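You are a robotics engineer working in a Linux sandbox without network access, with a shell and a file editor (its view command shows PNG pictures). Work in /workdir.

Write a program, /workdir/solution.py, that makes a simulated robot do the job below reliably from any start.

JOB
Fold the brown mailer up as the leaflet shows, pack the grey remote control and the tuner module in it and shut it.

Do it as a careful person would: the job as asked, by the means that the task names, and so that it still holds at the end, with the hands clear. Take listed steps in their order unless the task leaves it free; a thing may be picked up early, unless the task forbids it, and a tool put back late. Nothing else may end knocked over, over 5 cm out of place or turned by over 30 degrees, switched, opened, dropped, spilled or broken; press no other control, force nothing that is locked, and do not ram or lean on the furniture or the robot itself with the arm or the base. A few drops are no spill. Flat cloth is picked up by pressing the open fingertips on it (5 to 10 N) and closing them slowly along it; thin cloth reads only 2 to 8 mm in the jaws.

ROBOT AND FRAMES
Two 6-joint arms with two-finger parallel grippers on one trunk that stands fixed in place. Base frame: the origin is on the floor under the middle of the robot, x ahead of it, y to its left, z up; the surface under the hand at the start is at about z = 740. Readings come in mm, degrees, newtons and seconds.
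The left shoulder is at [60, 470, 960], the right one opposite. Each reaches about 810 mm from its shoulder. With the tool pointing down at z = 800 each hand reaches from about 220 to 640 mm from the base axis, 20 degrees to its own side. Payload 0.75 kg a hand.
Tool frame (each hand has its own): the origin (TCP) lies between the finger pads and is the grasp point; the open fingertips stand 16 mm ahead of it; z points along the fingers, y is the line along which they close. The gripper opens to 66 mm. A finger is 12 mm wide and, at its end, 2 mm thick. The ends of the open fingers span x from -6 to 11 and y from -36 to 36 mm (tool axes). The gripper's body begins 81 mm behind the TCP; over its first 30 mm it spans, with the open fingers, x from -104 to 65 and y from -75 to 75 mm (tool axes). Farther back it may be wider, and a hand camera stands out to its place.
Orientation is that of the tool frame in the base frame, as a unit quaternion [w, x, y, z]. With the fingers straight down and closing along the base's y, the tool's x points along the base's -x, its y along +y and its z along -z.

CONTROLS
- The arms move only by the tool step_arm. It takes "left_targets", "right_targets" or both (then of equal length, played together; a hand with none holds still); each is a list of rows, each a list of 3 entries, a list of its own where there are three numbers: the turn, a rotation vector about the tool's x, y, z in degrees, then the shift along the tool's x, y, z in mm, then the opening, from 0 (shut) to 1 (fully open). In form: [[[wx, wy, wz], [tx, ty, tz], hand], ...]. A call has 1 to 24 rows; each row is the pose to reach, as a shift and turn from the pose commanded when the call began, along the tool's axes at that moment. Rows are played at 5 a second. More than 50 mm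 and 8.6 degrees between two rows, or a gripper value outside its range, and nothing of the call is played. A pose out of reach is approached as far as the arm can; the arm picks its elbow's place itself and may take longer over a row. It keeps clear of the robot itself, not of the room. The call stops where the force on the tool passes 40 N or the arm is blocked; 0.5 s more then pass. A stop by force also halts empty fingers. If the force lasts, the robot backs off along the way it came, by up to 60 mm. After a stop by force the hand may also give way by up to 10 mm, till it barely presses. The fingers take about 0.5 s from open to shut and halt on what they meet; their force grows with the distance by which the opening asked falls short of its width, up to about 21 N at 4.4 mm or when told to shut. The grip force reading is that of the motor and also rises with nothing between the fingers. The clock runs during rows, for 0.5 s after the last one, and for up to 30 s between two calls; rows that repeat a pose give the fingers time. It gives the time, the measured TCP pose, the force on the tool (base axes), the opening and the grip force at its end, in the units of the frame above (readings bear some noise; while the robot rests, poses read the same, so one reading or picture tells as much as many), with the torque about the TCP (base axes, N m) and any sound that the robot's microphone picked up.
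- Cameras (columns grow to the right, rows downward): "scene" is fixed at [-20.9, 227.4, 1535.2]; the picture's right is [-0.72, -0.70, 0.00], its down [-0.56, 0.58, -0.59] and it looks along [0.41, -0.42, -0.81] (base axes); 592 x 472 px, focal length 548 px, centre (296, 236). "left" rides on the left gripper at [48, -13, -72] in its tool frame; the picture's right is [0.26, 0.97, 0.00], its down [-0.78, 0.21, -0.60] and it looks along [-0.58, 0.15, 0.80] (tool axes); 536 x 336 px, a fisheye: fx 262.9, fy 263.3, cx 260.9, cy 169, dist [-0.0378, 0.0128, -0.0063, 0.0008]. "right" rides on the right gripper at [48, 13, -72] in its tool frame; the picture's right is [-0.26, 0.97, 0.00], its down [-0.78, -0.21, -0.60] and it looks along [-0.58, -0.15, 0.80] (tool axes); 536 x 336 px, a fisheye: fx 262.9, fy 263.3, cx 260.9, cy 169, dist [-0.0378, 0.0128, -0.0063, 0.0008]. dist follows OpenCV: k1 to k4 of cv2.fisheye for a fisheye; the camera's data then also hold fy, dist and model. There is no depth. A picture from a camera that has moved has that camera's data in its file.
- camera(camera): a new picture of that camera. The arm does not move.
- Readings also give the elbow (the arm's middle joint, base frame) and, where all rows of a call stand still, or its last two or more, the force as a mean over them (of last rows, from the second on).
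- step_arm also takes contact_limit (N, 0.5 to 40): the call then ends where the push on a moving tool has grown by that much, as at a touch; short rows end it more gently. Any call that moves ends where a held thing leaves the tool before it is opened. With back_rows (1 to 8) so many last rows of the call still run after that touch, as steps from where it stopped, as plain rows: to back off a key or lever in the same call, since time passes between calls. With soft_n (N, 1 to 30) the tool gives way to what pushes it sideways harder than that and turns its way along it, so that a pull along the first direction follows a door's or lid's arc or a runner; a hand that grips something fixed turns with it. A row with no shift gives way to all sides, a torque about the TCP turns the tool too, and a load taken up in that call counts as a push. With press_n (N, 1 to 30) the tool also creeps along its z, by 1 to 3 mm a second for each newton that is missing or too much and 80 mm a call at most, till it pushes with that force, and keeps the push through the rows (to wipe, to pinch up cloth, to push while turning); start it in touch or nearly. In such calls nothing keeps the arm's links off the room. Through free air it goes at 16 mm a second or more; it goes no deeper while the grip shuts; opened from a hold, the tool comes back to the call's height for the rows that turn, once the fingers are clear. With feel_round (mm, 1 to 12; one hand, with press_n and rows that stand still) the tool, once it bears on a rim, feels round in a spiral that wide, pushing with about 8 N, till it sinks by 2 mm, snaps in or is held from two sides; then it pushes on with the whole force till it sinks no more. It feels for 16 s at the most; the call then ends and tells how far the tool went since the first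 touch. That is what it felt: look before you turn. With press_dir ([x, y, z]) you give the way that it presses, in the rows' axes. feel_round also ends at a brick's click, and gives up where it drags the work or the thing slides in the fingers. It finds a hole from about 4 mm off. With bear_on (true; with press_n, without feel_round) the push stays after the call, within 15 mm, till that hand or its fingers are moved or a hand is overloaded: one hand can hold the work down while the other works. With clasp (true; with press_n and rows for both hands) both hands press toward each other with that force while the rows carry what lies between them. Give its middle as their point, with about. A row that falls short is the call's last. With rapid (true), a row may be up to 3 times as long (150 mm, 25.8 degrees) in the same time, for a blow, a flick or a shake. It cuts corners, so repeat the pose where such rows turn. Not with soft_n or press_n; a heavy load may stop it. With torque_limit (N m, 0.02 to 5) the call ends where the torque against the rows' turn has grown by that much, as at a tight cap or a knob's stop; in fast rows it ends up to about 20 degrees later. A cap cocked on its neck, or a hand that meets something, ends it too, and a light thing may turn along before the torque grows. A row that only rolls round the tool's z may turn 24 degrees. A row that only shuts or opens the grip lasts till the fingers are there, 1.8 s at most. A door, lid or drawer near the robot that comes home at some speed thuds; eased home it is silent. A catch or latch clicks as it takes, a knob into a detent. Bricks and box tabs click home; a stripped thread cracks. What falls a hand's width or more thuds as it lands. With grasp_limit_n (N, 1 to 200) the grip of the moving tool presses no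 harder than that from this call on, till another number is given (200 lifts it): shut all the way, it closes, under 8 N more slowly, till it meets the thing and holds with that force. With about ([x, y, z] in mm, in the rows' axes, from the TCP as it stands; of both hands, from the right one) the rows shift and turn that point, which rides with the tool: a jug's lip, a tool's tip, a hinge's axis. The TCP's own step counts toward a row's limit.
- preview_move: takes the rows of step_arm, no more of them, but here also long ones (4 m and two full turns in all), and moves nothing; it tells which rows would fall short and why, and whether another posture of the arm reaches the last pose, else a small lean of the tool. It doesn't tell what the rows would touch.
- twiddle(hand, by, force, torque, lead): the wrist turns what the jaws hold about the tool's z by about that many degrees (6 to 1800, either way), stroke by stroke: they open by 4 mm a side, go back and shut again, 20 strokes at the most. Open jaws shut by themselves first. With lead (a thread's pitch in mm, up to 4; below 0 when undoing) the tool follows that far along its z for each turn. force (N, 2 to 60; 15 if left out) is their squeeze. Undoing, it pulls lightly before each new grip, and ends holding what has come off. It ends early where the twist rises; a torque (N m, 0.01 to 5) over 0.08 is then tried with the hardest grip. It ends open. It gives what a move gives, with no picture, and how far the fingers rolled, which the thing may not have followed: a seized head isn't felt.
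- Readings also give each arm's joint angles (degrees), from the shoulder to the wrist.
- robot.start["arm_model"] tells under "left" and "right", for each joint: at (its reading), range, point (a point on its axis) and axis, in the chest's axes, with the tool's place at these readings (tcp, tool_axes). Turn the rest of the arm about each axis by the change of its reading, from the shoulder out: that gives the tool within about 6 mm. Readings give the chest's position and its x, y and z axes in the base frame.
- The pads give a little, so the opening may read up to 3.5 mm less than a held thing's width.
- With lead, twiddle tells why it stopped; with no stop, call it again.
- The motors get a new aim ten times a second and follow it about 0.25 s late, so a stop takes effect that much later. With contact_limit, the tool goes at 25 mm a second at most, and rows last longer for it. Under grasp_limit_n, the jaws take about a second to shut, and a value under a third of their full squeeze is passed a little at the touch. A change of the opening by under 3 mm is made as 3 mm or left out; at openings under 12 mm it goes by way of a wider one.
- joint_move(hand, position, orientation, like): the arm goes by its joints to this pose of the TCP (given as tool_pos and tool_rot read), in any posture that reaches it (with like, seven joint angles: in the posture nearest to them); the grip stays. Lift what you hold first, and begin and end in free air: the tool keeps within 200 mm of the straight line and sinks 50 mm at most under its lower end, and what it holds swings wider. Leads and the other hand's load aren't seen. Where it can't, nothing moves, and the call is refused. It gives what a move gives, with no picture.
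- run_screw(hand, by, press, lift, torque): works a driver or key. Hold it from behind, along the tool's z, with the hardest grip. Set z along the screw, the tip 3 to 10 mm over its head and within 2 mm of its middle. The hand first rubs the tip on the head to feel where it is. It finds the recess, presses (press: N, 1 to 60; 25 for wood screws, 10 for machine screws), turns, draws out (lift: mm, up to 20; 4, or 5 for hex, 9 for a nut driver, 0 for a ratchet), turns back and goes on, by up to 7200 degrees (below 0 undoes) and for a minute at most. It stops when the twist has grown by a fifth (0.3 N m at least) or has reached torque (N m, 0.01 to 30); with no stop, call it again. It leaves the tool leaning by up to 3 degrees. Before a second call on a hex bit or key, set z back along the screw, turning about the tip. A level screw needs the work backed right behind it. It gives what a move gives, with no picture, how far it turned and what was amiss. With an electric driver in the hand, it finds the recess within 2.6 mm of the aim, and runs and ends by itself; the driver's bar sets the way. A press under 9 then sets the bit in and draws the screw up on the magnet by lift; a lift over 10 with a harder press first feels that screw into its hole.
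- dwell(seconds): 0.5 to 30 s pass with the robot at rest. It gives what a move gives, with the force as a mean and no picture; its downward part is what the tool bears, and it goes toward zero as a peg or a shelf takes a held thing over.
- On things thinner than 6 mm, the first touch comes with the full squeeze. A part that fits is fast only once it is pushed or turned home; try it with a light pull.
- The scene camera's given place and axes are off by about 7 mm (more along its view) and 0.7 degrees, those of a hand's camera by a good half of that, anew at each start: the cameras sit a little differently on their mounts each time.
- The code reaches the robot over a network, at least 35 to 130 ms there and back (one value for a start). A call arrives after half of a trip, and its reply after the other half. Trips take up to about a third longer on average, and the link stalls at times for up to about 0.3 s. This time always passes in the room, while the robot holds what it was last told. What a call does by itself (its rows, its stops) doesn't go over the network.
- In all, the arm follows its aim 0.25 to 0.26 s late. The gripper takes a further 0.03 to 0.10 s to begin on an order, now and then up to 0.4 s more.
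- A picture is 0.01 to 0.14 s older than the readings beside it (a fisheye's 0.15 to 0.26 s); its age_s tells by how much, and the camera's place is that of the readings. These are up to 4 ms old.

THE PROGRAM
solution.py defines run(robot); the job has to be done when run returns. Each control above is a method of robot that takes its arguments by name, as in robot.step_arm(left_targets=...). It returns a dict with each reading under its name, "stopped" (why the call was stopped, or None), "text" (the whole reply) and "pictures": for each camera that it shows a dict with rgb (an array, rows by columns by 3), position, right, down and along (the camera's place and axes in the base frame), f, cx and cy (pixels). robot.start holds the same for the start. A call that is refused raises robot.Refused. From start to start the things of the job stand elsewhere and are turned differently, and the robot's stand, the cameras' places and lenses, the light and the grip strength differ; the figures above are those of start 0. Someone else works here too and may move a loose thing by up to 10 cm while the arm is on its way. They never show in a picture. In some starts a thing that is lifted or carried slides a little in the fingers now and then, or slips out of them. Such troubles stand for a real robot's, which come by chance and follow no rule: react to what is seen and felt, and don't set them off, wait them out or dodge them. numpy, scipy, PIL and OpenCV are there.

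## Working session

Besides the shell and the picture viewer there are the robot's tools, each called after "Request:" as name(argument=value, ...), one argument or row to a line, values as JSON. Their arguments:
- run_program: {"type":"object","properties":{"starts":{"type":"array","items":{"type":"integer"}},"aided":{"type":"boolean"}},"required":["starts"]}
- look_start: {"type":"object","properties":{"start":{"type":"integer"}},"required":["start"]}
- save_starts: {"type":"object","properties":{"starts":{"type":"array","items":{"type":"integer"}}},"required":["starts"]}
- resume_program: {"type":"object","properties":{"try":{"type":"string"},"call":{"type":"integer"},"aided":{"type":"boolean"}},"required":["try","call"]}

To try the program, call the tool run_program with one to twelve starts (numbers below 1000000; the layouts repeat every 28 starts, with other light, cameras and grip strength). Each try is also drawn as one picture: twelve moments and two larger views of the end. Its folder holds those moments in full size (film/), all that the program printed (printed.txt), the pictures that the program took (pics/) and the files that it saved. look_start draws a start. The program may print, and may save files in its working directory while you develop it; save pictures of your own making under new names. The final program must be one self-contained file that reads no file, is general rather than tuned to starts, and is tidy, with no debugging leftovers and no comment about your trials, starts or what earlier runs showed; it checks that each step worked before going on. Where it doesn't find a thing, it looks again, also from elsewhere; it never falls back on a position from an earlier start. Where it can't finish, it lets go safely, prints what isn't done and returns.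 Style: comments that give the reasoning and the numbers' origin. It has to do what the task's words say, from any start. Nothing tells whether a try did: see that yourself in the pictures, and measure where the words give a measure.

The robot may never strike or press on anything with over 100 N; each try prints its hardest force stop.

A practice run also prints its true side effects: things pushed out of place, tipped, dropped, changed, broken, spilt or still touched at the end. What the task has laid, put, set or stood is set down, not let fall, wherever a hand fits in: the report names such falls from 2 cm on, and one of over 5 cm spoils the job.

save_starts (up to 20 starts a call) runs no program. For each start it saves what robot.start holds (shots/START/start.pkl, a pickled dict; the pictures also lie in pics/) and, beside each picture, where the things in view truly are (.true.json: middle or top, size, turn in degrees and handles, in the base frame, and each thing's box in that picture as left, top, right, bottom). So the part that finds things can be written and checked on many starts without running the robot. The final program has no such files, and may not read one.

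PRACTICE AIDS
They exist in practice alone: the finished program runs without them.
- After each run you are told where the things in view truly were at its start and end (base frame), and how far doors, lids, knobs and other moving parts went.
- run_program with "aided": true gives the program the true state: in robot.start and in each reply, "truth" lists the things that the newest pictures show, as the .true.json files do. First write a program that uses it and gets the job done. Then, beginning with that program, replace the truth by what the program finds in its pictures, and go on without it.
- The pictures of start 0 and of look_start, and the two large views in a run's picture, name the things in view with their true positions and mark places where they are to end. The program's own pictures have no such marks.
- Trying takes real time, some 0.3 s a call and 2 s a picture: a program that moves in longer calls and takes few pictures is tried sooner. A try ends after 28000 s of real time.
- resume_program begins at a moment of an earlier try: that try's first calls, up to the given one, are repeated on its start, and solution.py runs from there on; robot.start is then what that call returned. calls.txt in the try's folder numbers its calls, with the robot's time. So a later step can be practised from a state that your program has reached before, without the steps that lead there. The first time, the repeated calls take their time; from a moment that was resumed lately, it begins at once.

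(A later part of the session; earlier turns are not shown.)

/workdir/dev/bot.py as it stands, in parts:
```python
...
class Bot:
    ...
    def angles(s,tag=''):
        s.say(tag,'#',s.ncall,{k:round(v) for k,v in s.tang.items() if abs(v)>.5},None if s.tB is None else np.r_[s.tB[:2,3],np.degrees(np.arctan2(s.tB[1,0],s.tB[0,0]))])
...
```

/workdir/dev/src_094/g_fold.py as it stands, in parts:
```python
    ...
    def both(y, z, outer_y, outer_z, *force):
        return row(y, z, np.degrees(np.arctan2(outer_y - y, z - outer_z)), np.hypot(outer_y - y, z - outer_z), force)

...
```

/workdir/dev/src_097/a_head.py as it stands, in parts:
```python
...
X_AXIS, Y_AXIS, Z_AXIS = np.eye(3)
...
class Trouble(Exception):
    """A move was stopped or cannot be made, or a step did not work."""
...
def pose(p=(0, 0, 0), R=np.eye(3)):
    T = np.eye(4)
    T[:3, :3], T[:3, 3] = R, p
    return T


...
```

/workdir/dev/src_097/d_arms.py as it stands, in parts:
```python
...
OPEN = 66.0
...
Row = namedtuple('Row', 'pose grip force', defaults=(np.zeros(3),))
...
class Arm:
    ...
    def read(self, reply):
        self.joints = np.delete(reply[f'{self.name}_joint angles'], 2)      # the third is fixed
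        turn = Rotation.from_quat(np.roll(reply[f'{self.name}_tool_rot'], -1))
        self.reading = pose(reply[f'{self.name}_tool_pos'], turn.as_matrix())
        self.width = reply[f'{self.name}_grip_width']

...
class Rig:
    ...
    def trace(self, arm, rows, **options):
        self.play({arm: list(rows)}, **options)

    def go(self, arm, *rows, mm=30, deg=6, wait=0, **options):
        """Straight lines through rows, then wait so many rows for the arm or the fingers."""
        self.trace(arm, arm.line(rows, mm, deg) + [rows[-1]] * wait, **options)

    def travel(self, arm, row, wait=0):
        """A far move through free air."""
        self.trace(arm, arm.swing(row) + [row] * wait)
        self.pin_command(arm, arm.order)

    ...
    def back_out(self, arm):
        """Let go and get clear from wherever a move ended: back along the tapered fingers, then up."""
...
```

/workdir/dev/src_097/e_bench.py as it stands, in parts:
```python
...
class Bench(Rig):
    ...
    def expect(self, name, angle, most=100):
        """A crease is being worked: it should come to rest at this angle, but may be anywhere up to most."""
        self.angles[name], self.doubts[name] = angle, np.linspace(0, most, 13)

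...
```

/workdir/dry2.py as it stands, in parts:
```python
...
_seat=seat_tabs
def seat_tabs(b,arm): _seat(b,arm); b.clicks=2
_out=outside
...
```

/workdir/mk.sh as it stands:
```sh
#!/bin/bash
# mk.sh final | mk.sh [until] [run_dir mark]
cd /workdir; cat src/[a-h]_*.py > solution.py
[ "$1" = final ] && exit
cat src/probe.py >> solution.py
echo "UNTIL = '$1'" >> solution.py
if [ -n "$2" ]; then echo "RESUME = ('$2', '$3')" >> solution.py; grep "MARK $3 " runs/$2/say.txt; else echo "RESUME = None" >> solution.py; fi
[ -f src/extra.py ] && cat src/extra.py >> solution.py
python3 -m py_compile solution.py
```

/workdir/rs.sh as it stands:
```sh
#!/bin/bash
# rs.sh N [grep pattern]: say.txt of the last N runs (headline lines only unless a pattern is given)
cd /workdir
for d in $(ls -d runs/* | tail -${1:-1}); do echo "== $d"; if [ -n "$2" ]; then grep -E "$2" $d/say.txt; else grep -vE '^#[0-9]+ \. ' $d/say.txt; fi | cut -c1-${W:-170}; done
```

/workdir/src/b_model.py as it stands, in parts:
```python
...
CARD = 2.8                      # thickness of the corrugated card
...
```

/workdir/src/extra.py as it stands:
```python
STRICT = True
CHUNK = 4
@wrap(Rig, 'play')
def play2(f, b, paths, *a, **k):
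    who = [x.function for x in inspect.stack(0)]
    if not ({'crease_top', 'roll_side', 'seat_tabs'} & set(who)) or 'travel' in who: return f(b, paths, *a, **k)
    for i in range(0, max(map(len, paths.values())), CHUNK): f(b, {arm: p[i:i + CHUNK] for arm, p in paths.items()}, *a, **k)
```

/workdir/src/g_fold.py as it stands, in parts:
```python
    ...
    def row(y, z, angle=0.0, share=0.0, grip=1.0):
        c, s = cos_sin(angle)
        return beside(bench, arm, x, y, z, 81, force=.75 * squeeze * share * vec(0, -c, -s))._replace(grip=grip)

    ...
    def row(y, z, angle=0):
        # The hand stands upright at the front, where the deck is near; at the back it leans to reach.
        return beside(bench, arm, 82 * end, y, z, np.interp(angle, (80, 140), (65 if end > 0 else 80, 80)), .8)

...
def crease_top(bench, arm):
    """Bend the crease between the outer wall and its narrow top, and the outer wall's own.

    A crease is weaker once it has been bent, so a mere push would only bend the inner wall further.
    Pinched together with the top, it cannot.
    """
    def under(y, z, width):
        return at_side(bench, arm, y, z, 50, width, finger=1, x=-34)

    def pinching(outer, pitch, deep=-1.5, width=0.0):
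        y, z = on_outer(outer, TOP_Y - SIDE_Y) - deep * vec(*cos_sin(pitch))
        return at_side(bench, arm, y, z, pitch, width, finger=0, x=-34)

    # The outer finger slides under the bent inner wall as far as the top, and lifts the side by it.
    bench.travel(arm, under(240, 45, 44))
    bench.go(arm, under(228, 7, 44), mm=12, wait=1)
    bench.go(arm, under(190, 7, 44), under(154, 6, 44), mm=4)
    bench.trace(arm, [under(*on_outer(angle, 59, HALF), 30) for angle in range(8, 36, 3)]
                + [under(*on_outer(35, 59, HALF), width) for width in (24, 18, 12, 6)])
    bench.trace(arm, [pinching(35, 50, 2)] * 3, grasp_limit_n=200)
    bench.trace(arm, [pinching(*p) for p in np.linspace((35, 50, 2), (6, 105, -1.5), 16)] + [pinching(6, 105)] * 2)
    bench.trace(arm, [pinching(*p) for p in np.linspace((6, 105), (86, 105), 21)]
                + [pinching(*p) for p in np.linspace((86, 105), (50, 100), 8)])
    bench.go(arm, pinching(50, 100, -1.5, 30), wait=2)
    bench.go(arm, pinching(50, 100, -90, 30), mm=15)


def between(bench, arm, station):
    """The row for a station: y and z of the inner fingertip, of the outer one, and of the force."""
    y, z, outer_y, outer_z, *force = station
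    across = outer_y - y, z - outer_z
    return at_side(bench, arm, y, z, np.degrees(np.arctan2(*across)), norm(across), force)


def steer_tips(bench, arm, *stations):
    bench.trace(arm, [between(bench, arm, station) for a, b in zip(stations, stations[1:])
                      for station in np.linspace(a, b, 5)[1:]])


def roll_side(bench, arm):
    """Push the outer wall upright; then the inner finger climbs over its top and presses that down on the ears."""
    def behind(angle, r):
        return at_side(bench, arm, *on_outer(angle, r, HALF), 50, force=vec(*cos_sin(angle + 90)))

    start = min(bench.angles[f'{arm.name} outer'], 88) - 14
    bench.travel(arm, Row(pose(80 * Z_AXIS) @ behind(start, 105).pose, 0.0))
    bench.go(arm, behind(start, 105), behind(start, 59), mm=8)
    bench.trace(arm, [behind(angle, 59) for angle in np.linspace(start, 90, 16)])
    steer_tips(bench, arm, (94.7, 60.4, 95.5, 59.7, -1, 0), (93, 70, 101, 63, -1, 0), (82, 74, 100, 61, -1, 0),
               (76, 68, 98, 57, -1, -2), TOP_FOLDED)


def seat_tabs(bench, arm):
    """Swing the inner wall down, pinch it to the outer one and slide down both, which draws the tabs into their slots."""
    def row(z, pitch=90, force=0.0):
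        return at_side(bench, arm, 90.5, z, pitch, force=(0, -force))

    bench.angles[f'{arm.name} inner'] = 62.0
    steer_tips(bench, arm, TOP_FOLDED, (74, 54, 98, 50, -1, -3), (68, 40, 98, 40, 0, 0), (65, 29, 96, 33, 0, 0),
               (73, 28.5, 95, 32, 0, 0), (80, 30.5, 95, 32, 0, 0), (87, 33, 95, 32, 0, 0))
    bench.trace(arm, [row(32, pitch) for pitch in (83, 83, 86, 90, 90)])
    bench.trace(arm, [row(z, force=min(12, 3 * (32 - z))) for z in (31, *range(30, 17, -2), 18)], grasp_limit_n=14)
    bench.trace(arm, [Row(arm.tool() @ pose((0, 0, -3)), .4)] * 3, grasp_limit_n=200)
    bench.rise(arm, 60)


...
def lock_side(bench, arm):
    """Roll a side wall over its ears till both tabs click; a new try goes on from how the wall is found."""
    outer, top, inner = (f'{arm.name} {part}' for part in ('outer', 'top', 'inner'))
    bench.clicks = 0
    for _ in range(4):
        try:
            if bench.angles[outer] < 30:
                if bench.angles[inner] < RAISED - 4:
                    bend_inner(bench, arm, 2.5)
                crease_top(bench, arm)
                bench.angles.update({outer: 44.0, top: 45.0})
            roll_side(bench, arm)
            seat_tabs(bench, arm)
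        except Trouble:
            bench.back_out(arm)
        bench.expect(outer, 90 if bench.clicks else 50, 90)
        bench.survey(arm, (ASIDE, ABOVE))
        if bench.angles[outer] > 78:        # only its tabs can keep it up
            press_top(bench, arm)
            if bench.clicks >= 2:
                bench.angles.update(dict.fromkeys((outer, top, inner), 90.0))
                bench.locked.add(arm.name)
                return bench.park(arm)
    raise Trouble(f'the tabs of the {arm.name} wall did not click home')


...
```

```bash
cd /workdir && W=150 ./rs.sh 1 . | awk -F'[# ]' '$2>=325'
```

```text
== runs/098_start43
#325 SURVEY fold_left:21 l True n301 s0.82 e0.23 B [376. -12.  -1.] off [3.5 2.4 0.4] lbear=93/82 rfear=82/90 rbear=82/90
#326 . crease_top:14 l [-32.8 224.6  58.4] e [ 1  1 -1] F [2 0 2] w 44.0 o 21 
#327 . crease_top:15 l [-34.6 211.1  20.4] e [-1  0 -1] F [-3  2  4] w 44.0 o 23 
#328 . crease_top:15 l [-34.2 211.   20.5] e [ 0  0 -1] F [-3  2  4] w 44.0 o 22 
#329 . crease_top:16 l [-34.5 195.6  20.9] e [0 0 0] F [-3  3  3] w 44.0 o 22 
#330 . crease_top:16 l [-34.6 179.9  21. ] e [-1 -1  0] F [-4  3  4] w 44.0 o 22 
#331 . crease_top:16 l [-34.4 165.2  21.3] e [ 0 -1  0] F [-3  3  3] w 44.0 o 22 
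#332 . crease_top:16 l [-34.5 151.8  19.1] e [ 0  0 -1] F [-3  3  2] w 44.2 o 22 lout=2 ltop=2 linn=39
#333 . crease_top:16 l [-32.2 141.2  18.3] e [ 2  4 -2] F [-3  6  3] w 44.5 o 22 lout=7
#334 . crease_top:17 l [-35.  143.3  21.7] e [-1  5 -5] F [ 2  1 -5] w 31.1 o 23 lout=14
#335 . crease_top:17 l [-33.7 138.5  33.1] e [ 0  4 -5] F [ 0  4 -6] w 31.1 o 22 lout=25 linn=37
#336 . crease_top:17 l [-34.  137.1  38.5] e [ 0  2 -1] F [ 2 -2  1] w 18.2 o 22 lout=35 linn=34
#337 . crease_top:17 l [-34.1 141.2  34.8] e [ 0  1 -1] F [ 1 -1  2] w 5.9 o 22 linn=22
#338 . crease_top:19 l [-34.1 141.3  34.7] e [ 0 -1  0] F [ 1 -3  2] w 2.8 o 22 ltop=11 linn=10
#339 . crease_top:20 l [-34.6 143.8  32.3] e [-1 -2  2] F [ 0  0 -1] w 3.4 o 22 front=88 lout=32 ltop=24
#340 . crease_top:20 l [-33.9 149.4  23.9] e [ 0 -1  1] F [-5  6  5] w 3.9 o 23 lout=23 ltop=50
#341 . crease_top:20 l [-33.4 152.9  16.5] e [1 0 0] F [-4  7  2] w 2.8 o 23 lout=13 ltop=74 linn=8
#342 . crease_top:20 l [-33.6 153.7  10.8] e [0 0 2] F [-4  6  4] w 2.5 o 22 lout=7 ltop=91 linn=10
#343 . crease_top:20 l [-33.5 153.7  10.8] e [1 0 2] F [-5  7  4] w 2.5 o 23 
#344 . crease_top:21 l [-33.6 152.2  20.1] e [ 0  1 -2] F [-1  1  0] w 2.5 o 23 lout=16 ltop=83
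#345 . crease_top:21 l [-33.6 146.2  34.1] e [ 0  3 -3] F [ 0  2 -5] w 2.5 o 23 lout=30 ltop=69
#346 . crease_top:21 l [-33.5 135.3  47.7] e [ 1  3 -2] F [-3  6 -3] w 2.5 o 22 lfear=85 lout=47 ltop=54
#347 . crease_top:21 l [-33.6 119.8  58.2] e [ 0  2 -1] F [-5 11  2] w 2.5 o 22 lfear=87 lbear=86 lout=64 ltop=37 linn=7
#348 . crease_top:21 l [-33.6 103.4  63.4] e [0 2 0] F [-6 10  2] w 2.5 o 22 lfear=89 lbear=88 lout=80 ltop=23 linn=5
#349 . crease_top:21 l [-33.3 108.7  62.3] e [1 1 0] F [ 3 -7  1] w 2.5 o 23 lout=75 ltop=27
#350 . crease_top:21 l [-33.6 130.   52.1] e [ 0  2 -1] F [ 4 -6  0] w 2.5 o 22 lfear=86 lbear=84 lout=53 ltop=46
#351 . crease_top:21 l [-33.6 134.7  48.6] e [ 0  2 -1] F [ 5 -6 -1] w 2.5 o 22 lout=48 ltop=50
#352 . crease_top:23 l [-33.5 134.4  48.6] e [ 1  2 -1] F [ 3 -5 -2] w 30.5 o 22 lfear=84 lbear=82 lout=39 ltop=48 linn=18
#353 . crease_top:24 l [-35.6 121.6 105.2] e [-2  0 -3] F [ 0 -1 -5] w 30.5 o 23 
#354 . crease_top:24 l [-35.9 115.6 135.4] e [-2 -1 -1] F [ 0 -1 -5] w 30.5 o 22 
#355 . roll_side:6 l [-21.9 187.9 132.7] e [0 3 0] F [ 6 -3 -3] w 0.0 o 22 
#356 . roll_side:7 l [-21.9 184.4 105. ] e [ 0 -1  1] F [ 1 -1  2] w 0.0 o 22 
#357 . roll_side:7 l [-22.3 184.1  75.3] e [ 0 -1  1] F [ 0 -1  1] w 0.0 o 22 
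#358 . roll_side:7 l [-24.4 175.1  49.4] e [-2 -3  1] F [-4  4  3] w 0.0 o 21 
#359 . roll_side:7 l [-24.3 148.7  35.1] e [-2 -3  2] F [-3  4  3] w 0.0 o 22 
#360 . roll_side:7 l [-22.9 142.4  31.2] e [-1 -3  2] F [-3  4  4] w 0.0 o 23 
#361 . roll_side:8 l [-24.7 136.4  40.3] e [-3 -2  0] F [ 0  1 -5] w 0.0 o 22 lout=46
#362 . roll_side:8 l [-24.3 123.9  50.1] e [-2 -2 -1] F [ 1  2 -5] w 0.0 o 22 lfear=87 lbear=86 lout=61
#363 . roll_side:8 l [-24.3 109.5  57.1] e [-2 -1 -1] F [-1  3 -3] w 0.0 o 21 lbear=88 lout=78
#364 . roll_side:8 l [-21.6  96.2  59.7] e [ 0  1 -1] F [-4  7  2] w 0.0 o 23 lfear=90 lbear=90 lout=90
#365 . steer_tips:1 l [-21.7  97.5  65.8] e [ 0  1 -1] F [ 5 -3 -6] w 10.4 o 22 lout=86 linn=20
#366 . steer_tips:1 l [-23.2  89.7  68.1] e [-1 -1  1] F [ 0  3 -2] w 22.7 o 22 linn=24
#367 . steer_tips:1 l [-24.4  85.8  61.6] e [-2 -1 -1] F [-4  6  2] w 25.8 o 21 lout=89 ltop=60 linn=31
#368 . steer_tips:1 l [-25.   86.7  56.9] e [-3  0 -2] F [-4  5  4] w 23.0 o 22 ltop=75 linn=40
#369 . steer_tips:1 l [-24.4  83.9  52.1] e [-2 -2  0] F [-4  7  3] w 23.5 o 22 ltop=82 linn=46
#370 . steer_tips:1 l [-22.8  80.7  43. ] e [-1 -2  3] F [-3  4  3] w 30.5 o 22 ltop=84 linn=51
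#371 . steer_tips:1 l [-20.1  81.2  32.7] e [2 1 2] F [-5 10  4] w 30.8 o 22 ltop=92 linn=57
#372 STOP stopped in row 4 (left hand): the held thing left the tool; the commanded pose i
#372 . sync right
#373 . sync left
#375 . steer_tips:1 l [-19.2  85.9  32.8] e [3 2 3] F [-5 11  6] w 20.7 o 21 ltop=89 linn=73
#376 . steer_tips:1 l [-19.   88.2  33.2] e [3 1 2] F [ 5 -8  0] w 16.8 o 22 ltop=80 linn=88
#377 . steer_tips:1 l [-19.5  90.   32.8] e [ 3 -1  0] F [  7 -10  -5] w 10.4 o 21 ltop=69 linn=109
#378 . seat_tabs:8 l [-20.4  90.6  33.7] e [2 0 2] F [-4  7  2] w 9.0 o 21 
#379 . seat_tabs:8 l [-20.4  90.6  33.7] e [2 0 2] F [-3  7  1] w 9.0 o 20 
#380 HEARD click, click
#380 . seat_tabs:9 l [-21.3  91.   25.5] e [ 1  1 -1] F [ 0  1 14] w 9.2 o 21 back=88 ltop=80 linn=100
#381 . seat_tabs:9 l [-22.4  91.1  18.1] e [0 1 0] F [ 3 -2 15] w 9.0 o 21 
#382 . seat_tabs:9 l [-22.5  91.   17.1] e [ 0  1 -1] F [ 2 -1 14] w 9.0 o 21 
#383 . seat_tabs:10 l [-26.4  94.9  16. ] e [-3  4 -4] F [ 3 -5 -5] w 26.9 o 21 
#384 . seat_tabs:11 l [-24.8  93.2  78. ] e [-2  2 -2] F [ 0  0 -5] w 26.9 o 22 
#385 . lock_side:16 l [-40.1 150.2 189. ] e [ 0  0 -1] F [ 4 -6 -1] w 65.8 o 21 lid=-2
#386 SURVEY lock_side:16 l True n255 s0.80 e0.24 B [376. -10.  -1.] off [2.5 2.7 0.2] lfear=82/90 lout=89/90 ltop=45/80 linn=62/99 rfear=82/90 rbear=8
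#387 . press_top:2 l [-23.3  87.1 121.2] e [-1 -1  1] F [-5  6  1] w 0.0 o 20 
#388 . press_top:3 l [-23.2  86.4  69.5] e [-1 -2  1] F [1 0 3] w 0.0 o 21 
#389 . press_top:4 l [-23.7  87.1  63.5] e [-2 -1 -1] F [ 2  1 19] w 0.0 o 19 ltop=94 linn=87
#390 . press_top:5 l [-22.3  87.9 122.4] e [ 0  0 -3] F [ 1 -1 -6] w 0.0 o 21 
#391 . lock_side:22 l [-49.7 340.3 243.3] e [2 0 0] F [ 6 -3  0] w 65.5 o 21 
#392 . fold_left:23 r [18.2 87.9  6.2] e [-1 -3  0] F [-2  6  6] w 9.5 o 6  B[373 -11   0]
#393 . slide_tray:3 r [20.8 87.   7.5] e [-1 -4  1] F [-2 -1  3] w 9.5 o 5  B[375 -11   1]
#394 . fold_left:25 r [19.7 87.5  7.5] e [ 0 -4  1] F [-1  0  4] w 29.4 o 5  B[373 -10   1]
#395 . fold_left:26 r [ -5.6  88.5 110.9] e [ 0  0 -2] F [ 0 -1 -6] w 29.4 o 6 
#397 . fold_left:27 r [-47.5 320.3 244. ] e [0 0 0] F [ 6 -3  1] w 66.1 o 4 
#397 MARK fold_left t 861.0 real 94 
```

```bash
cd /workdir && rm src/extra.py && python3 - <<'EOF'
p='src/g_fold.py'; s=open(p).read()
s=s.replace('''    bench.trace(arm, [pinching(35, 50, 2)] * 3, grasp_limit_n=200)
''','''    bench.trace(arm, [pinching(35, 50, 2)] * 3, grasp_limit_n=200)
    if arm.width < CARD / 3:
        raise Trouble('the side wall is not between the fingers')
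''')
s=s.replace('''    bench.trace(arm, [pinching(*p) for p in np.linspace((6, 105), (86, 105), 21)]''','''    bench.angles.update({f'{arm.name} top': 47.0, f'{arm.name} outer': 40.0})
    bench.trace(arm, [pinching(*p) for p in np.linspace((6, 105), (86, 105), 21)]''')
s=s.replace("                bench.angles.update({outer: 44.0, top: 45.0})\n","")
s=s.replace('''        except Trouble:
            bench.back_out(arm)
''','''        except Trouble:
            bench.back_out(arm)
        bench.expect(inner, bench.angles[inner], 72)
''')
s=s.replace("if bench.angles[outer] < 30:","if bench.angles[outer] < 22:")
open(p,'w').write(s)
EOF
./mk.sh "" 095_start43 tilt_front
```

```text
#225 MARK tilt_front t 502.4 real 256 
```

Request:
resume_program(
  try="095_start43",
  call=225,
  aided=true,
)

```text
start 43: the program ran to its end; ended at 1500 s after 437 calls; force stops 8, the hardest at 40 N; side effects: none; picture: runs/099_start43/film.png
truly, at the start (base frame, mm): brown mailer middle [327.0, -54.0, 741.0], turned -61.0 degrees; grey remote control middle [447.0, -406.0, 749.0], turned -172.0 degrees; brown mailer inside top [330.0, -52.0, 743.0], turned -61.0 degrees; tuner module middle [463.0, 268.0, 748.0], turned -93.0 degrees; brown mailer right inner wall middle [419.0, -222.0, 741.0], turned to 0.0 degrees (shut 90.0, open 0.0); brown mailer right wall top middle [403.0, -193.0, 741.0], turned to 0.0 degrees (shut 90.0, open 0.0); brown mailer right front ear middle [307.0, -196.0, 741.0], turned to -0.0 degrees (shut 90.0, open 0.0); brown mailer right outer wall middle [386.0, -163.0, 741.0], turned to -0.0 degrees (shut 90.0, open 0.0); brown mailer right back ear middle [457.0, -114.0, 741.0], turned to 0.0 degrees (shut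 90.0, open 0.0); brown mailer left outer wall middle [267.0, 55.0, 741.0], turned to -0.0 degrees (shut 90.0, open 0.0); brown mailer left wall top middle [251.0, 84.0, 741.0], turned to 0.0 degrees (shut 90.0, open 0.0); brown mailer left inner wall middle [235.0, 113.0, 741.0], turned to 0.0 degrees (shut 90.0, open 0.0); brown mailer left back ear middle [347.0, 88.0, 741.0], turned to 0.0 degrees (shut 90.0, open 0.0); brown mailer front wall middle [251.0, -96.0, 741.0], turned to 0.0 degrees (shut 90.0, open 0.0); brown mailer left front ear middle [196.0, 5.0, 741.0], turned to -0.0 degrees (shut 90.0, open 0.0); brown mailer back wall middle [403.0, -12.0, 741.0], turned to -0.0 degrees (shut 90.0, open 0.0)
truly, at the end (base frame, mm): brown mailer middle [352.0, -5.0, 741.0], turned -90.0 degrees; grey remote control middle [384.0, -1.0, 752.0], turned 0.0 degrees; brown mailer inside top [356.0, -5.0, 743.0], turned -90.0 degrees; tuner module middle [326.0, -14.0, 751.0], turned -179.0 degrees; lens brush middle [325.0, 377.0, 789.0], turned -90.0 degrees; air blower middle [400.0, 377.0, 796.0], turned -90.0 degrees; swab tube middle [475.0, 377.0, 785.0], turned -90.0 degrees; brown mailer right wall top middle [352.0, -96.0, 803.0], turned to 89.5 degrees (shut 90.0, open 0.0); screen cleaner middle [550.0, 377.0, 792.0], turned -90.0 degrees; brown mailer left wall top middle [352.0, 85.0, 802.0], turned to 91.2 degrees (shut 90.0, open 0.0); brown mailer right outer wall middle [352.0, -99.0, 772.0], turned to 89.5 degrees (shut 90.0, open 0.0); brown mailer right inner wall middle [352.0, -92.0, 773.0], turned to 89.9 degrees (shut 90.0, open 0.0); brown mailer right lid wing middle [352.0, -87.0, 778.0], turned to 91.5 degrees (shut 90.0, open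 0.0); brown mailer left outer wall middle [352.0, 88.0, 772.0], turned to 89.6 degrees (shut 90.0, open 0.0); brown mailer left inner wall middle [352.0, 81.0, 772.0], turned to 88.1 degrees (shut 90.0, open 0.0); brown mailer left lid wing middle [352.0, 75.0, 778.0], turned to 93.5 degrees (shut 90.0, open 0.0)
truly, parts that move: brown mailer right inner wall turns from 90 (shut) to 0 (open) degrees: 0 at the start, 0 to 109 on the way, 89.9 at the end; brown mailer right wall top turns from 90 (shut) to 0 (open) degrees: 0 at the start, 0 to 91.4 on the way, 89.5 at the end; brown mailer right front ear turns from 90 (shut) to 0 (open) degrees: -0 at the start, -0 to 113.1 on the way, 89.5 at the end; brown mailer right outer wall turns from 90 (shut) to 0 (open) degrees: -0 at the start, -0.1 to 91.1 on the way, 89.5 at the end; brown mailer right back ear turns from 90 (shut) to 0 (open) degrees: 0 at the start, 0 to 106.7 on the way, 89.5 at the end; brown mailer left outer wall turns from 90 (shut) to 0 (open) degrees: -0 at the start, -0 to 91.1 on the way, 89.6 at the end; brown mailer left wall top turns from 90 (shut) to 0 (open) degrees: 0 at the start, 0 to 91.6 on the way, 91.2 at the end; brown mailer left inner wall turns from 90 (shut) to 0 (open) degrees: 0 at the start, 0 to 110.1 on the way, 88.1 at the end
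#315 TROUBLE ['fold_right:1513', 'lock_side:1492'] Trouble('the tabs of the right wall did not click home')
#521 TROUBLE ['pack_tuner:1663', 'settle_tuner:1653'] Trouble('the tuner module could not be brought to its place in the mailer')
ok
```

```bash
cd /workdir && W=150 ./rs.sh 1 "crease_top|roll_side|steer|seat_tabs|HEARD|STOP|TROUBLE|MARK|tuck_in:42 l|check_lid"
```

```text
== runs/099_start43
#258 . crease_top:14 r [-35.1 225.6  59.3] e [-1  2  0] F [1 0 3] w 43.7 o 21 
#259 . crease_top:15 r [-34.  211.9  20.1] e [ 0  1 -1] F [-4  1  4] w 43.7 o 22 
#260 . crease_top:16 r [-33.3 138.   19.7] e [1 1 0] F [-4  4  2] w 43.7 o 22 rout=5 rtop=4 rinn=32
#261 . crease_top:17 r [-34.8 141.5  34.4] e [-1  1 -2] F [ 1 -1  2] w 5.6 o 20 back=86 rout=27 rtop=7 rinn=21 B[387 -14   2]
#262 . crease_top:19 r [-35.  141.5  34.5] e [-1 -1  0] F [ 2 -2  2] w 5.6 o 22 
#263 . crease_top:22 r [-34.1 153.9  10.3] e [0 0 1] F [-6  7  4] w 2.5 o 21 lbear=92 lout=1 rout=5 rtop=91 rinn=13
#265 . crease_top:24 r [-33.9 134.5  48.7] e [ 0  2 -1] F [ 4 -5 -2] w 2.5 o 20 rfear=86 rout=46 rtop=52 rinn=6
#266 . crease_top:26 r [-33.8 134.8  48.7] e [ 0  2 -1] F [-2  3  2] w 30.5 o 21 rout=39 rtop=47 rinn=15
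#267 . crease_top:27 r [-36.2 116.1 135.8] e [-2 -1 -1] F [ 1 -1 -4] w 30.5 o 21 front=90 lbear=90
#268 . roll_side:6 r [-21.6 189.9 125.4] e [ 0  2 -1] F [ 7 -2 -2] w 0.0 o 21 
#269 . roll_side:7 r [-23.5 143.9  27.3] e [-1 -3  1] F [-3  3  4] w 0.0 o 21 
#270 . roll_side:8 r [-23.2  94.8  60. ] e [-1  0  0] F [-4  6  2] w 0.0 o 22 rfear=90 rbear=90 rout=90
#271 . steer_tips:1 r [-10.  102.4  60.3] e [12 15  2] F [-9 19 15] w 21.6 o 22 lbear=92 rfear=100 rbear=97 B[389 -10   3]
#272 STOP stopped in row 8 (right hand): the force on the tool passed its limit at 40 N (t
#273 . steer_tips:1 r [ -1.  100.3  63.1] e [0 0 0] F [ 2 -1  2] w 24.6 o 25 rfear=90 rbear=89 rtop=50 B[396  -4   4]
#280 . roll_side:6 r [-20.5 181.6 144.6] e [1 1 5] F [ 3 -1  1] w 0.0 o 24 
#281 . roll_side:7 r [-22.9 138.4  35.3] e [-1 -4  2] F [-3  2  4] w 0.0 o 24 rbear=83 rout=51
#282 . roll_side:8 r [-19.   99.2  58.2] e [ 3  5 -2] F [-6  9  3] w 0.0 o 25 rfear=90 rbear=90 rout=90
#283 . steer_tips:1 r [-10.9 106.4  57.8] e [11 19 -1] F [-10  20  15] w 21.6 o 24 lfear=89 lbear=93 rfear=113 rbear=102 B[400  -2   5]
#284 STOP stopped in row 8 (right hand): the force on the tool passed its limit at 40 N (t
#285 . steer_tips:1 r [ -1.5 105.4  59.4] e [-1 -1  0] F [1 0 1] w 23.5 o 23 rfear=90 rbear=90 B[407   3   6]
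#292 . roll_side:6 r [-22.3 178.2 141.8] e [ 0  0 -1] F [ 6 -2 -2] w 0.0 o 23  B[404   0   4]
#293 . roll_side:7 r [-24.  137.1  37.3] e [-2 -4  2] F [-4  3  3] w 0.0 o 22 rbear=83 rout=52
#294 . roll_side:8 r [-21.2  97.   60.1] e [1 2 0] F [-5  8  4] w 0.0 o 23 rfear=90 rbear=90 rout=90
#295 . steer_tips:1 r [ -9.4 105.   60.1] e [13 18  2] F [-9 18 15] w 22.1 o 23 lbear=92 rfear=107 rbear=99 B[406   2   5]
#296 STOP stopped in row 7 (right hand): the force on the tool passed its limit at 40 N (t
#297 . steer_tips:1 r [ -2.5 103.9  62.9] e [ 0 -1  0] F [ 4 -3  3] w 22.4 o 22 rfear=90 rbear=90 rtop=52 B[410   5   6]
#304 . roll_side:6 r [-21.8 179.6 140.9] e [ 0  0 -1] F [ 7 -2 -2] w 0.0 o 22 
#305 . roll_side:7 r [-22.6 137.   37.4] e [-1 -5  3] F [-4  3  3] w 0.0 o 22 rbear=83 rout=52
#306 . roll_side:8 r [-20.2  98.5  59.2] e [ 2  4 -1] F [-5  9  4] w 0.0 o 23 rfear=90 rbear=90 rout=90
#307 . steer_tips:1 r [ -8.2 106.5  59.9] e [14 20  1] F [-9 18 14] w 22.7 o 23 lbear=92 rfear=110 rbear=99
#308 STOP stopped in row 8 (right hand): the force on the tool passed its limit at 40 N (t
#309 . steer_tips:1 r [  0.7 105.7  63.8] e [ 0 -1  0] F [ 4 -3  3] w 23.8 o 23 rfear=89 rbear=89 rtop=50 B[414   8   7]
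#315 TROUBLE ['fold_right:1513', 'lock_side:1492'] Trouble('the tabs of the right wall did not click home')
#360 . roll_side:6 r [-20.5 183.7 136.6] e [2 0 1] F [ 4 -2 -1] w 0.0 o 23 
#361 . roll_side:7 r [-23.  141.7  32.6] e [-1 -2  1] F [-2  2  4] w 0.0 o 22 rbear=85
#362 . roll_side:8 r [-19.5  99.8  58.4] e [ 2  5 -2] F [-5  9  4] w 0.0 o 25 rfear=90 rbear=90 rout=90
#363 . steer_tips:1 r [-11.6 107.1  52.3] e [10 20 -6] F [-7 18  7] w 21.6 o 24 lbear=93 rfear=106 rbear=107 B[384  -6   4]
#364 STOP stopped in row 10 (right hand): the force on the tool passed its limit at 40 N (
#365 . steer_tips:1 r [  0.8 106.3  55.2] e [0 0 0] F [ 3 -3  2] w 23.8 o 25 rfear=90 rbear=89 B[394   2   6]
#372 . roll_side:6 r [-21.  179.1 148.4] e [1 0 6] F [2 0 2] w 0.0 o 24 
#373 . roll_side:7 r [-24.  138.6  37.3] e [-2 -3  2] F [-5  3  3] w 0.0 o 25 rbear=84 rout=52 B[391  -1   4]
#374 . roll_side:8 r [-19.9  98.1  57.4] e [ 2  3 -3] F [-6  8  3] w 0.0 o 24 rfear=90 rbear=90 rout=90
#375 . steer_tips:1 r [ -7.6 106.8  60. ] e [14 20  1] F [-7 18 15] w 22.4 o 25 rfear=95 rbear=95 B[394   1   5]
#376 STOP stopped in row 7 (right hand): the force on the tool passed its limit at 40 N (t
#377 . steer_tips:1 r [ -1.8 105.7  62.6] e [0 0 0] F [0 1 2] w 22.4 o 24 rfear=90 rbear=89 rtop=51 B[398   4   6]
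#384 . roll_side:6 r [-21.2 180.1 141.7] e [ 1  1 -1] F [ 7 -3 -2] w 0.0 o 23 
#385 . roll_side:7 r [-23.7 138.7  37.1] e [-2 -3  2] F [-4  2  4] w 0.0 o 23 rbear=84 rout=52
#386 . roll_side:8 r [-20.4  97.6  59.6] e [ 2  3 -1] F [-6  9  4] w 0.0 o 24 rfear=90 rbear=90 rout=90
#387 . steer_tips:1 r [-13.1 106.5  55.4] e [ 9 20 -3] F [-9 19 12] w 21.6 o 23 lbear=95 rfear=101 rbear=100 B[399   5   6]
#388 STOP stopped in row 8 (right hand): the force on the tool passed its limit at 40 N (t
#389 . steer_tips:1 r [ -5.  106.5  57.5] e [-1  0 -1] F [ 3 -4  1] w 23.5 o 26 back=86 rfear=90 rbear=90 B[404  10   7]
#396 . roll_side:6 r [-20.8 179.1 142.8] e [1 1 0] F [ 7 -2 -2] w 0.0 o 23 
#397 . roll_side:7 r [-23.3 137.3  37.5] e [-1 -4  2] F [-5  3  3] w 0.0 o 24 rbear=84 rout=52 B[400   5   5]
#398 . roll_side:8 r [-21.4  97.1  60. ] e [1 2 0] F [-6  8  4] w 0.0 o 24 rfear=90 rbear=90 rout=90
#399 . steer_tips:1 r [-24.8  85.3  58.1] e [-3 -2  0] F [-4  5  4] w 23.0 o 22 rtop=81 rinn=30
#400 . steer_tips:1 r [-19.5  90.5  35.4] e [ 3 -1  3] F [ 7 -7  0] w 10.4 o 22 rtop=70 rinn=108
#401 . seat_tabs:8 r [-20.   91.   34.8] e [2 1 3] F [-6  8  6] w 9.5 o 22  B[398   4   4]
#402 HEARD click, click
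#402 . seat_tabs:9 r [-22.1  92.   16.9] e [ 0  1 -1] F [ 3 -2 14] w 9.0 o 23 rtop=83 rinn=98
#403 . seat_tabs:10 r [-27.   96.1  13.5] e [-4  4 -6] F [ 1  0 -6] w 26.9 o 24 
#404 . seat_tabs:11 r [-21.4  90.8  76.3] e [ 1 -1 -4] F [ 1  0 -5] w 26.9 o 24 
#416 MARK fold_right t 959.0 real 280 
#427 . crease_top:14 l [-33.3 223.9  57.5] e [ 1  1 -2] F [2 0 2] w 44.0 o 22 
#428 . crease_top:15 l [-33.7 210.9  20.7] e [0 0 0] F [-3  2  5] w 44.0 o 22 
#429 . crease_top:16 l [-32.  141.3  17.8] e [ 2  4 -2] F [-3  6  3] w 44.5 o 22 lout=6 ltop=2 linn=40
#430 . crease_top:17 l [-33.7 141.1  34.2] e [ 0  1 -2] F [ 1 -2  1] w 5.9 o 21 lout=34 linn=23
#431 . crease_top:19 l [-34.  140.   35.4] e [ 0 -2  0] F [ 1 -4  3] w 3.4 o 21 front=88 ltop=9 linn=11
#432 . crease_top:22 l [-33.6 154.4  10. ] e [0 1 1] F [-5  8  5] w 2.5 o 21 lout=6 ltop=90 linn=13
#434 . crease_top:24 l [-33.4 134.1  49.3] e [1 2 0] F [ 3 -7  0] w 2.5 o 21 lfear=85 lbear=84 lout=49 ltop=49 linn=5
#435 . crease_top:26 l [-34.  132.1  48.4] e [ 0  0 -1] F [ 5 -7 -2] w 30.5 o 21 lfear=83 lbear=82 lout=39 ltop=46 linn=20
#436 . crease_top:27 l [-34.5 118.3 134.7] e [-1  1 -2] F [ 0 -1 -6] w 30.5 o 22 
#437 . roll_side:6 l [-21.1 190.5 124.6] e [ 1  2 -2] F [ 6 -3 -2] w 0.0 o 21 
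#438 . roll_side:7 l [-22.6 143.8  27.8] e [-1 -3  2] F [-4  3  4] w 0.0 o 21 
#439 . roll_side:8 l [-22.4  96.7  59.2] e [ 0  2 -1] F [-4  9  3] w 0.0 o 20 lfear=90 lbear=90 lout=90
#440 . steer_tips:1 l [-12.6 103.9  56.3] e [ 9 17 -2] F [-10  22  13] w 21.0 o 21 lfear=113 lbear=105 B[385 -13  -1]
#441 STOP stopped in row 7 (left hand): the force on the tool passed its limit at 40 N (th
#442 . steer_tips:1 l [ -5.5 103.3  58.1] e [ 0 -1  0] F [ 4 -3  1] w 22.4 o 25 lfear=90 lbear=90 B[391 -18  -2]
#449 . roll_side:6 l [-22.2 179.  143.3] e [0 0 1] F [ 6 -4 -3] w 0.0 o 24 
#450 . roll_side:7 l [-23.2 138.3  37.4] e [-1 -3  2] F [-3  4  4] w 0.0 o 23 lbear=84 lout=51
#451 . roll_side:8 l [-22.3  94.4  61.6] e [0 0 1] F [-6  8  5] w 0.0 o 24 lfear=90 lbear=90 lout=90
#452 . steer_tips:1 l [-23.9  86.   56.6] e [-2 -1 -2] F [-4  5  3] w 22.7 o 23 lout=87 ltop=74 linn=42
#453 . steer_tips:1 l [-20.8  89.2  33.5] e [ 1 -2  1] F [ 5 -7 -1] w 9.8 o 24 lout=90 ltop=70 linn=110 B[391 -16  -1]
#454 . seat_tabs:8 l [-21.3  89.7  32.9] e [ 1 -1  1] F [-5  8  2] w 8.7 o 22 ltop=80 linn=101
#455 HEARD click, click
#455 . seat_tabs:9 l [-22.9  89.6  17.5] e [-1 -1 -1] F [ 4 -4 13] w 9.0 o 22 back=89 linn=99
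#456 . seat_tabs:10 l [-26.9  92.   14.9] e [-3  2 -6] F [ 0  0 -5] w 26.9 o 23 
#457 . seat_tabs:11 l [-24.9  89.2  77.3] e [-1  0 -3] F [-1  0 -5] w 26.9 o 23 
#470 MARK fold_left t 1092.6 real 366 
#521 TROUBLE ['pack_tuner:1663', 'settle_tuner:1653'] Trouble('the tuner module could not be brought to its place in the mailer')
#547 MARK pack_tuner t 1244.0 real 429 
#574 MARK pack_remote t 1300.8 real 455 
#605 MARK crease_right t 1382.3 real 502 
#628 MARK crease_left t 1440.4 real 532 
#640 . tuck_in:42 l [-30.3  -2.6 144.2] e [3 1 1] F [ 2 -9  4] w 0.0 o 12 lid=24 tuck=93 B[352  -5   0]
#641 . tuck_in:42 l [-40.   -3.  128.4] e [ 1 -2  3] F [ 1 -9  2] w 0.0 o 11 lid=33 tuck=99
#642 . tuck_in:42 l [-41.4  -2.8 119.4] e [ 1 -3  6] F [-2 -2  6] w 0.0 o 11 lid=37 tuck=106
#643 . tuck_in:42 l [-41.6   1.1 102.8] e [ 2 -1  3] F [-2 -1  4] w 0.0 o 3 lid=40 tuck=117
#644 . tuck_in:42 l [-40.7   2.1  96.3] e [5 1 2] F [-2 -1  5] w 0.0 o 2 lid=43 tuck=121
#645 . tuck_in:42 l [-44.5  -0.2  90.1] e [4 0 2] F [-4 -2  3] w 0.0 o 9 lid=53
#646 . tuck_in:42 l [-45.8   0.9  84.9] e [6 1 3] F [-2 -1  4] w 0.0 o 7 
#647 . tuck_in:42 l [-49.1  -0.6  77.6] e [5 1 2] F [-3 -1  3] w 0.0 o 9 lid=63
#648 . tuck_in:42 l [-50.8   0.4  72.6] e [6 1 2] F [-3 -1  2] w 0.0 o 9 lid=66
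#649 . tuck_in:42 l [-54.2   0.1  67.1] e [5 2 2] F [-3 -1  3] w 0.0 o 8 lid=71 tuck=116
#654 . check_lid:3 r [-40.6 149.6 190.6] e [-1  0  1] F [-5  6 -1] w 65.8 o 7 
#655 SURVEY check_lid:3 r True n258 s1.00 e0.16 B [355.  -3.   0.] off [3.4 1.5 0. ] lid=104/91 tuck=70/88 lfear=82/90 rfear=83/90
#660 . check_lid:3 r [-39.5 150.3 187.8] e [ 0  0 -2] F [ 5 -7  0] w 65.8 o 3 
#661 SURVEY check_lid:3 r True n231 s0.87 e0.13 B [355.  -4.   0.] off [2.6 1.2 0.2] lid=81/91 tuck=60/88 lfear=82/90 rfear=82/90 rbear=84/90
#662 MARK shut_lid t 1500.0 real 561 
```

```bash
cd /workdir && python3 - <<'EOF'
p='src/g_fold.py'; s=open(p).read()
a=s.index('def steer_tips('); b=s.index('def seat_tabs(')
new='''def steer_tips(bench, arm, *stations):
    bench.trace(arm, [between(bench, arm, station) for a, b in zip(stations, stations[1:])
                      for station in np.linspace(a, b, 5)[1:]])


def roll_side(bench, arm):
    """Stand the outer wall up, swing the inner one down over the ears, and close the jaws on both.

    The inner finger bears on the inner wall 15 mm from its crease. If an earlier try has left that
    wall bent further, it passes over it and the outer finger does the pushing. Neither has to slide
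    on the card, where the pads would stick.
    """
    first = (156, 44, 182, 14, 0, 0)
    bench.travel(arm, Row(pose(70 * Z_AXIS) @ between(bench, arm, first).pose, 40 / OPEN))
    bench.go(arm, between(bench, arm, first), mm=15)
    steer_tips(bench, arm, first, (141, 60, 167, 29, 0, 0), (124, 70.5, 150, 39.5, -1, 0), (104, 76, 129.5, 44.5, -1, 0),
               (89.5, 77, 112.5, 54, -1.5, 0), (75, 74.5, 96, 57.5, -1.5, -1), (73, 65, 97, 55, -1, -3),
               (73, 54, 98, 50, -1, -3), (68, 40, 98, 40, 0, 0), (65, 29, 96, 33, 0, 0),
               (73, 28.5, 95, 32, 0, 0), (80, 30.5, 95, 32, 0, 0), (87, 33, 95, 32, 0, 0))


'''
s=s[:a]+new+s[b:]
a=s.index("    bench.angles[f'{arm.name} inner'] = 62.0\n"); b=s.index("    bench.trace(arm, [row(32, pitch) for pitch in (83")
s=s[:a]+s[b:]
s=s.replace('''"""Swing the inner wall down, pinch it to the outer one and slide down both, which draws the tabs into their slots."""''','''"""Slide the shut jaws down both walls, which draws the tabs into their slots."""''')
import re
s=re.sub(r"TOP_FOLDED = .*\n","",s)
open(p,'w').write(s)
EOF
./mk.sh; sed -i "s/^def seat_tabs(b,arm): _seat(b,arm); b.clicks=2/def seat_tabs(b,arm): _seat(b,arm); b.clicks=2/" dry2.py; UNTIL=fold_left python3 dry2.py fold_right 376 -10 0 | grep -E "crease_top|roll_side|steer|ok|FAIL|TROUBLE"; W=190 ./rs.sh 1 . | awk -F'[# ]' '$2>=470 && $2<=547' | grep -E "SURVEY|BLOCK|find|draw_tuner|put_in:2"
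```

```text
   crease_top:22 ['fold_right'] rjoint:-3
   crease_top:24 ['fold_right'] rbody rinn:-4
   roll_side:8 ['fold_right'] r~rinn:-0
   steer_tips:1 ['fold_right'] rbody lid:-0 rbody tuck:-2
   crease_top:14 ['fold_left'] wide:-0
   crease_top:22 ['fold_left'] ljoint:-3
   crease_top:24 ['fold_left'] lbody linn:-4
   roll_side:8 ['fold_left'] l~linn:-1
   steer_tips:1 ['fold_left'] ljoint:-1 lbody lid:-1 lbody tuck:-2 hands:-3
ok
#471 . put_in:2 l [-71.3  59.3 200.8] e [-1 -1  1] F [-4  9 -3] w 65.8 o 5 
#472 SURVEY put_in:2 l True n226 s0.91 e0.23 B [366.  -5.   2.] off [3.3 1.8 0.2] lfear=82/90 rfear=82/90 rbear=82/90
#475 . find 68 0.90 [459. 271.  84.]
#475 BLOCK _fit_block:3 n162 s0.91 e0.26 [462. 270.  87.] off [-0.9  2.3 -0. ]
#477 BLOCK _fit_block:3 n170 s0.96 e0.16 [458. 271.  87.] off [-5.1  3.4 -0.2]
#484 . put_in:22 l [17.2  1.5 17. ] e [1 0 2] F [ 0 -1  0] w 47.9 o 1  B[362  -7   2]
#485 . put_in:23 l [ 9.   4.5 35.2] e [-2  3 -5] F [ 3 -6 -4] w 47.9 o 1 
#486 . put_in:24 l [ -8.9   2.  126.5] e [-2  0 -3] F [ 0 -1 -5] w 47.9 o 1 
#488 SURVEY settle_tuner:3 l True n265 s0.86 e0.19 B [363.  -4.   2.] off [2.3 1.8 0. ] rfear=82/90 rbear=82/90
#488 . find 68 0.72 [381.  -5.  12.]
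#488 BLOCK _fit_block:3 n163 s0.92 e0.24 [383.  -8.   3.] off [ 2.5  6.1 -0.8]
#489 . draw_tuner:9 l [-16.2   0.6 130.1] e [-2 -1  0] F [-4  9  1] w 0.0 o 1 
#490 . draw_tuner:10 l [20.2  3.1 44.3] e [1 1 0] F [-4  8  3] w 0.0 o 1 
#491 . draw_tuner:11 l [24.3 -0.2 20.5] e [-1 -2  2] F [-5  9  2] w 0.0 o 1 
#492 . draw_tuner:12 l [-17.1   2.5  19.9] e [0 1 1] F [ 7 -9  2] w 0.0 o 1 
#493 . draw_tuner:14 l [-14.4   2.3 125.3] e [ 0  0 -5] F [ 1 -1 -5] w 0.0 o 1  B[360  -6   2]
#495 SURVEY settle_tuner:3 l True n270 s0.87 e0.19 B [362.  -3.   2.] off [1.8 2.5 0.1] rfear=82/90 rbear=82/90
#495 . find 68 0.83 [354.  -5.   6.]
#495 BLOCK _fit_block:3 n171 s0.96 e0.21 [355.  -7.   4.] off [2.3 6.2 0. ]
#496 . draw_tuner:9 l [-14.9   0.  132.3] e [-2 -2  2] F [-4  9  0] w 0.0 o 1 
#497 . draw_tuner:10 l [-3.7  1.9 45.4] e [2 0 2] F [ 0 -2  3] w 0.0 o 1 
#498 . draw_tuner:11 l [ 1.6  2.6 20.9] e [1 1 2] F [-4  9  3] w 0.0 o 1 
#499 . draw_tuner:12 l [-16.1   2.4  19.8] e [0 0 1] F [ 5 -9  0] w 0.0 o 1 
#500 . draw_tuner:14 l [-13.3   1.5 125.7] e [ 0  0 -4] F [ 1  0 -3] w 0.0 o 1 
#502 SURVEY settle_tuner:3 l True n274 s0.87 e0.21 B [362.  -3.   2.] off [2.7 2.6 0.2] lfear=84/90 rfear=82/90 rbear=82/90
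#502 . find 68 0.83 [351.  -5.   6.]
#502 BLOCK _fit_block:3 n177 s0.95 e0.24 [351.  -6.   4.] off [2.7 6.5 0.3]
#503 . draw_tuner:9 l [-15.6   0.4 130.4] e [-3 -2  0] F [-4 10  1] w 0.0 o 1 
#504 . draw_tuner:10 l [-9.6  2.2 46.3] e [0 0 3] F [ 0 -2  3] w 0.0 o 0 
#505 . draw_tuner:11 l [-3.6  2.7 20.4] e [0 1 2] F [-4  9  3] w 0.0 o 0 
#506 . draw_tuner:12 l [-15.5   2.6  19.8] e [0 1 1] F [ 5 -8  1] w 0.0 o 0 
#507 . draw_tuner:14 l [-12.5   3.1 126. ] e [ 0  1 -4] F [ 1 -1 -4] w 0.0 o 1 
#509 SURVEY settle_tuner:3 l True n276 s0.90 e0.23 B [361.  -3.   2.] off [2.5 2.4 0.2] lfear=84/90 rfear=82/90 rbear=82/90
#509 . find 68 0.82 [348.  -5.   6.]
#509 BLOCK _fit_block:3 n179 s0.95 e0.21 [350.  -7.   4.] off [1.8 6.3 0.4]
#510 . draw_tuner:9 l [-14.7   0.3 132.2] e [-2 -2  2] F [-1  5  2] w 0.0 o 0 
#511 . draw_tuner:10 l [-9.3  2.5 45.8] e [1 0 2] F [ 0 -2  2] w 0.0 o 1 
#512 . draw_tuner:11 l [-2.2  1.3 21.7] e [ 2 -1  3] F [-1  3  3] w 0.0 o 1 
#513 . draw_tuner:12 l [-15.7   2.2  19.7] e [0 0 1] F [ 5 -8  1] w 0.0 o 0 
#514 . draw_tuner:14 l [-12.2   3.5 125.3] e [ 0  1 -5] F [ 0 -1 -5] w 0.0 o 0 
#516 SURVEY settle_tuner:3 l True n274 s0.88 e0.24 B [361.  -3.   2.] off [1.7 2.7 0.2] rfear=82/90 rbear=82/90
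#516 . find 68 0.82 [348.  -5.   6.]
#516 BLOCK _fit_block:3 n185 s0.97 e0.22 [347.  -6.   5.] off [1.8 5.8 0.6]
#517 . draw_tuner:9 l [-15.5   2.6 133.5] e [-3  1  4] F [-4  9  0] w 0.0 o 0 
#518 . draw_tuner:10 l [-13.7   0.   45.8] e [-2 -2  2] F [ 0 -2  3] w 0.0 o 0 
#519 . draw_tuner:11 l [-4.1  1.9 20.7] e [2 0 2] F [-2  5  3] w 0.0 o 0 
#520 . draw_tuner:12 l [-15.6   2.4  19.6] e [0 0 1] F [ 5 -6  0] w 0.0 o 1 
#521 . draw_tuner:14 l [-12.8   2.7 125.2] e [-1  1 -5] F [ 1 -1 -4] w 0.0 o 0  B[358  -5   2]
#529 SURVEY take_stock:6 r True n228 s0.93 e0.20 B [362.  -3.   2.] off [3.6 1.9 0.5] rfear=82/90 rbear=82/90
#532 SURVEY settle_tuner:3 r True n316 s0.94 e0.19 B [361.  -3.   3.] off [3.4 1.8 0.6] rbear=84/90
#532 . find 68 0.82 [345.  -8.   6.]
#532 BLOCK _fit_block:3 n173 s0.95 e0.21 [346.  -2.   5.] off [2.7 9.9 0.4]
#533 . draw_tuner:9 r [-13.4   2.6 131.1] e [-1  1  1] F [-3  8  0] w 0.0 o 3 
#534 . draw_tuner:10 r [-12.7   2.3  45.5] e [1 0 2] F [ 1 -1  3] w 0.0 o 3 
#535 . draw_tuner:11 r [-5.7  1.  21.7] e [ 2 -1  3] F [-4  7  4] w 0.0 o 3 
#536 . draw_tuner:12 r [-15.5   2.3  21.3] e [-1  0  2] F [ 4 -2  2] w 0.0 o 2 
#537 . draw_tuner:14 r [-11.9   1.8 126. ] e [ 0  0 -4] F [ 1 -2 -5] w 0.0 o 3 
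#539 SURVEY settle_tuner:3 r True n303 s0.97 e0.22 B [361.  -3.   3.] off [2.9 1.4 0.6] rbear=84/90
#539 . find 68 0.83 [345.  -8.   6.]
#539 BLOCK _fit_block:3 n180 s0.98 e0.23 [345.  -2.   6.] off [3.1 9.9 0.5]
#540 . draw_tuner:9 r [-15.2  -0.5 131.7] e [-3 -3  2] F [-4  8  1] w 0.0 o 2 
#541 . draw_tuner:10 r [-14.    1.5  44.9] e [0 0 1] F [0 0 3] w 0.0 o 2 
#542 . draw_tuner:11 r [-5.4  1.  21.5] e [ 2 -1  3] F [-5  6  4] w 0.0 o 2 
#543 . draw_tuner:12 r [-14.8   1.9  21.5] e [0 0 3] F [ 4 -4  2] w 0.0 o 1 
#544 . draw_tuner:14 r [-11.6   1.4 126.3] e [ 0 -1 -4] F [ 1  0 -4] w 0.0 o 1 
#546 SURVEY settle_tuner:3 r True n300 s0.95 e0.18 B [360.  -3.   3.] off [2.5 1.8 0.6] rbear=84/90
#546 . find 68 0.82 [345.  -5.   6.]
#546 BLOCK _fit_block:3 n180 s0.99 e0.22 [344.  -2.   5.] off [ 2.  10.3  0.4]
```

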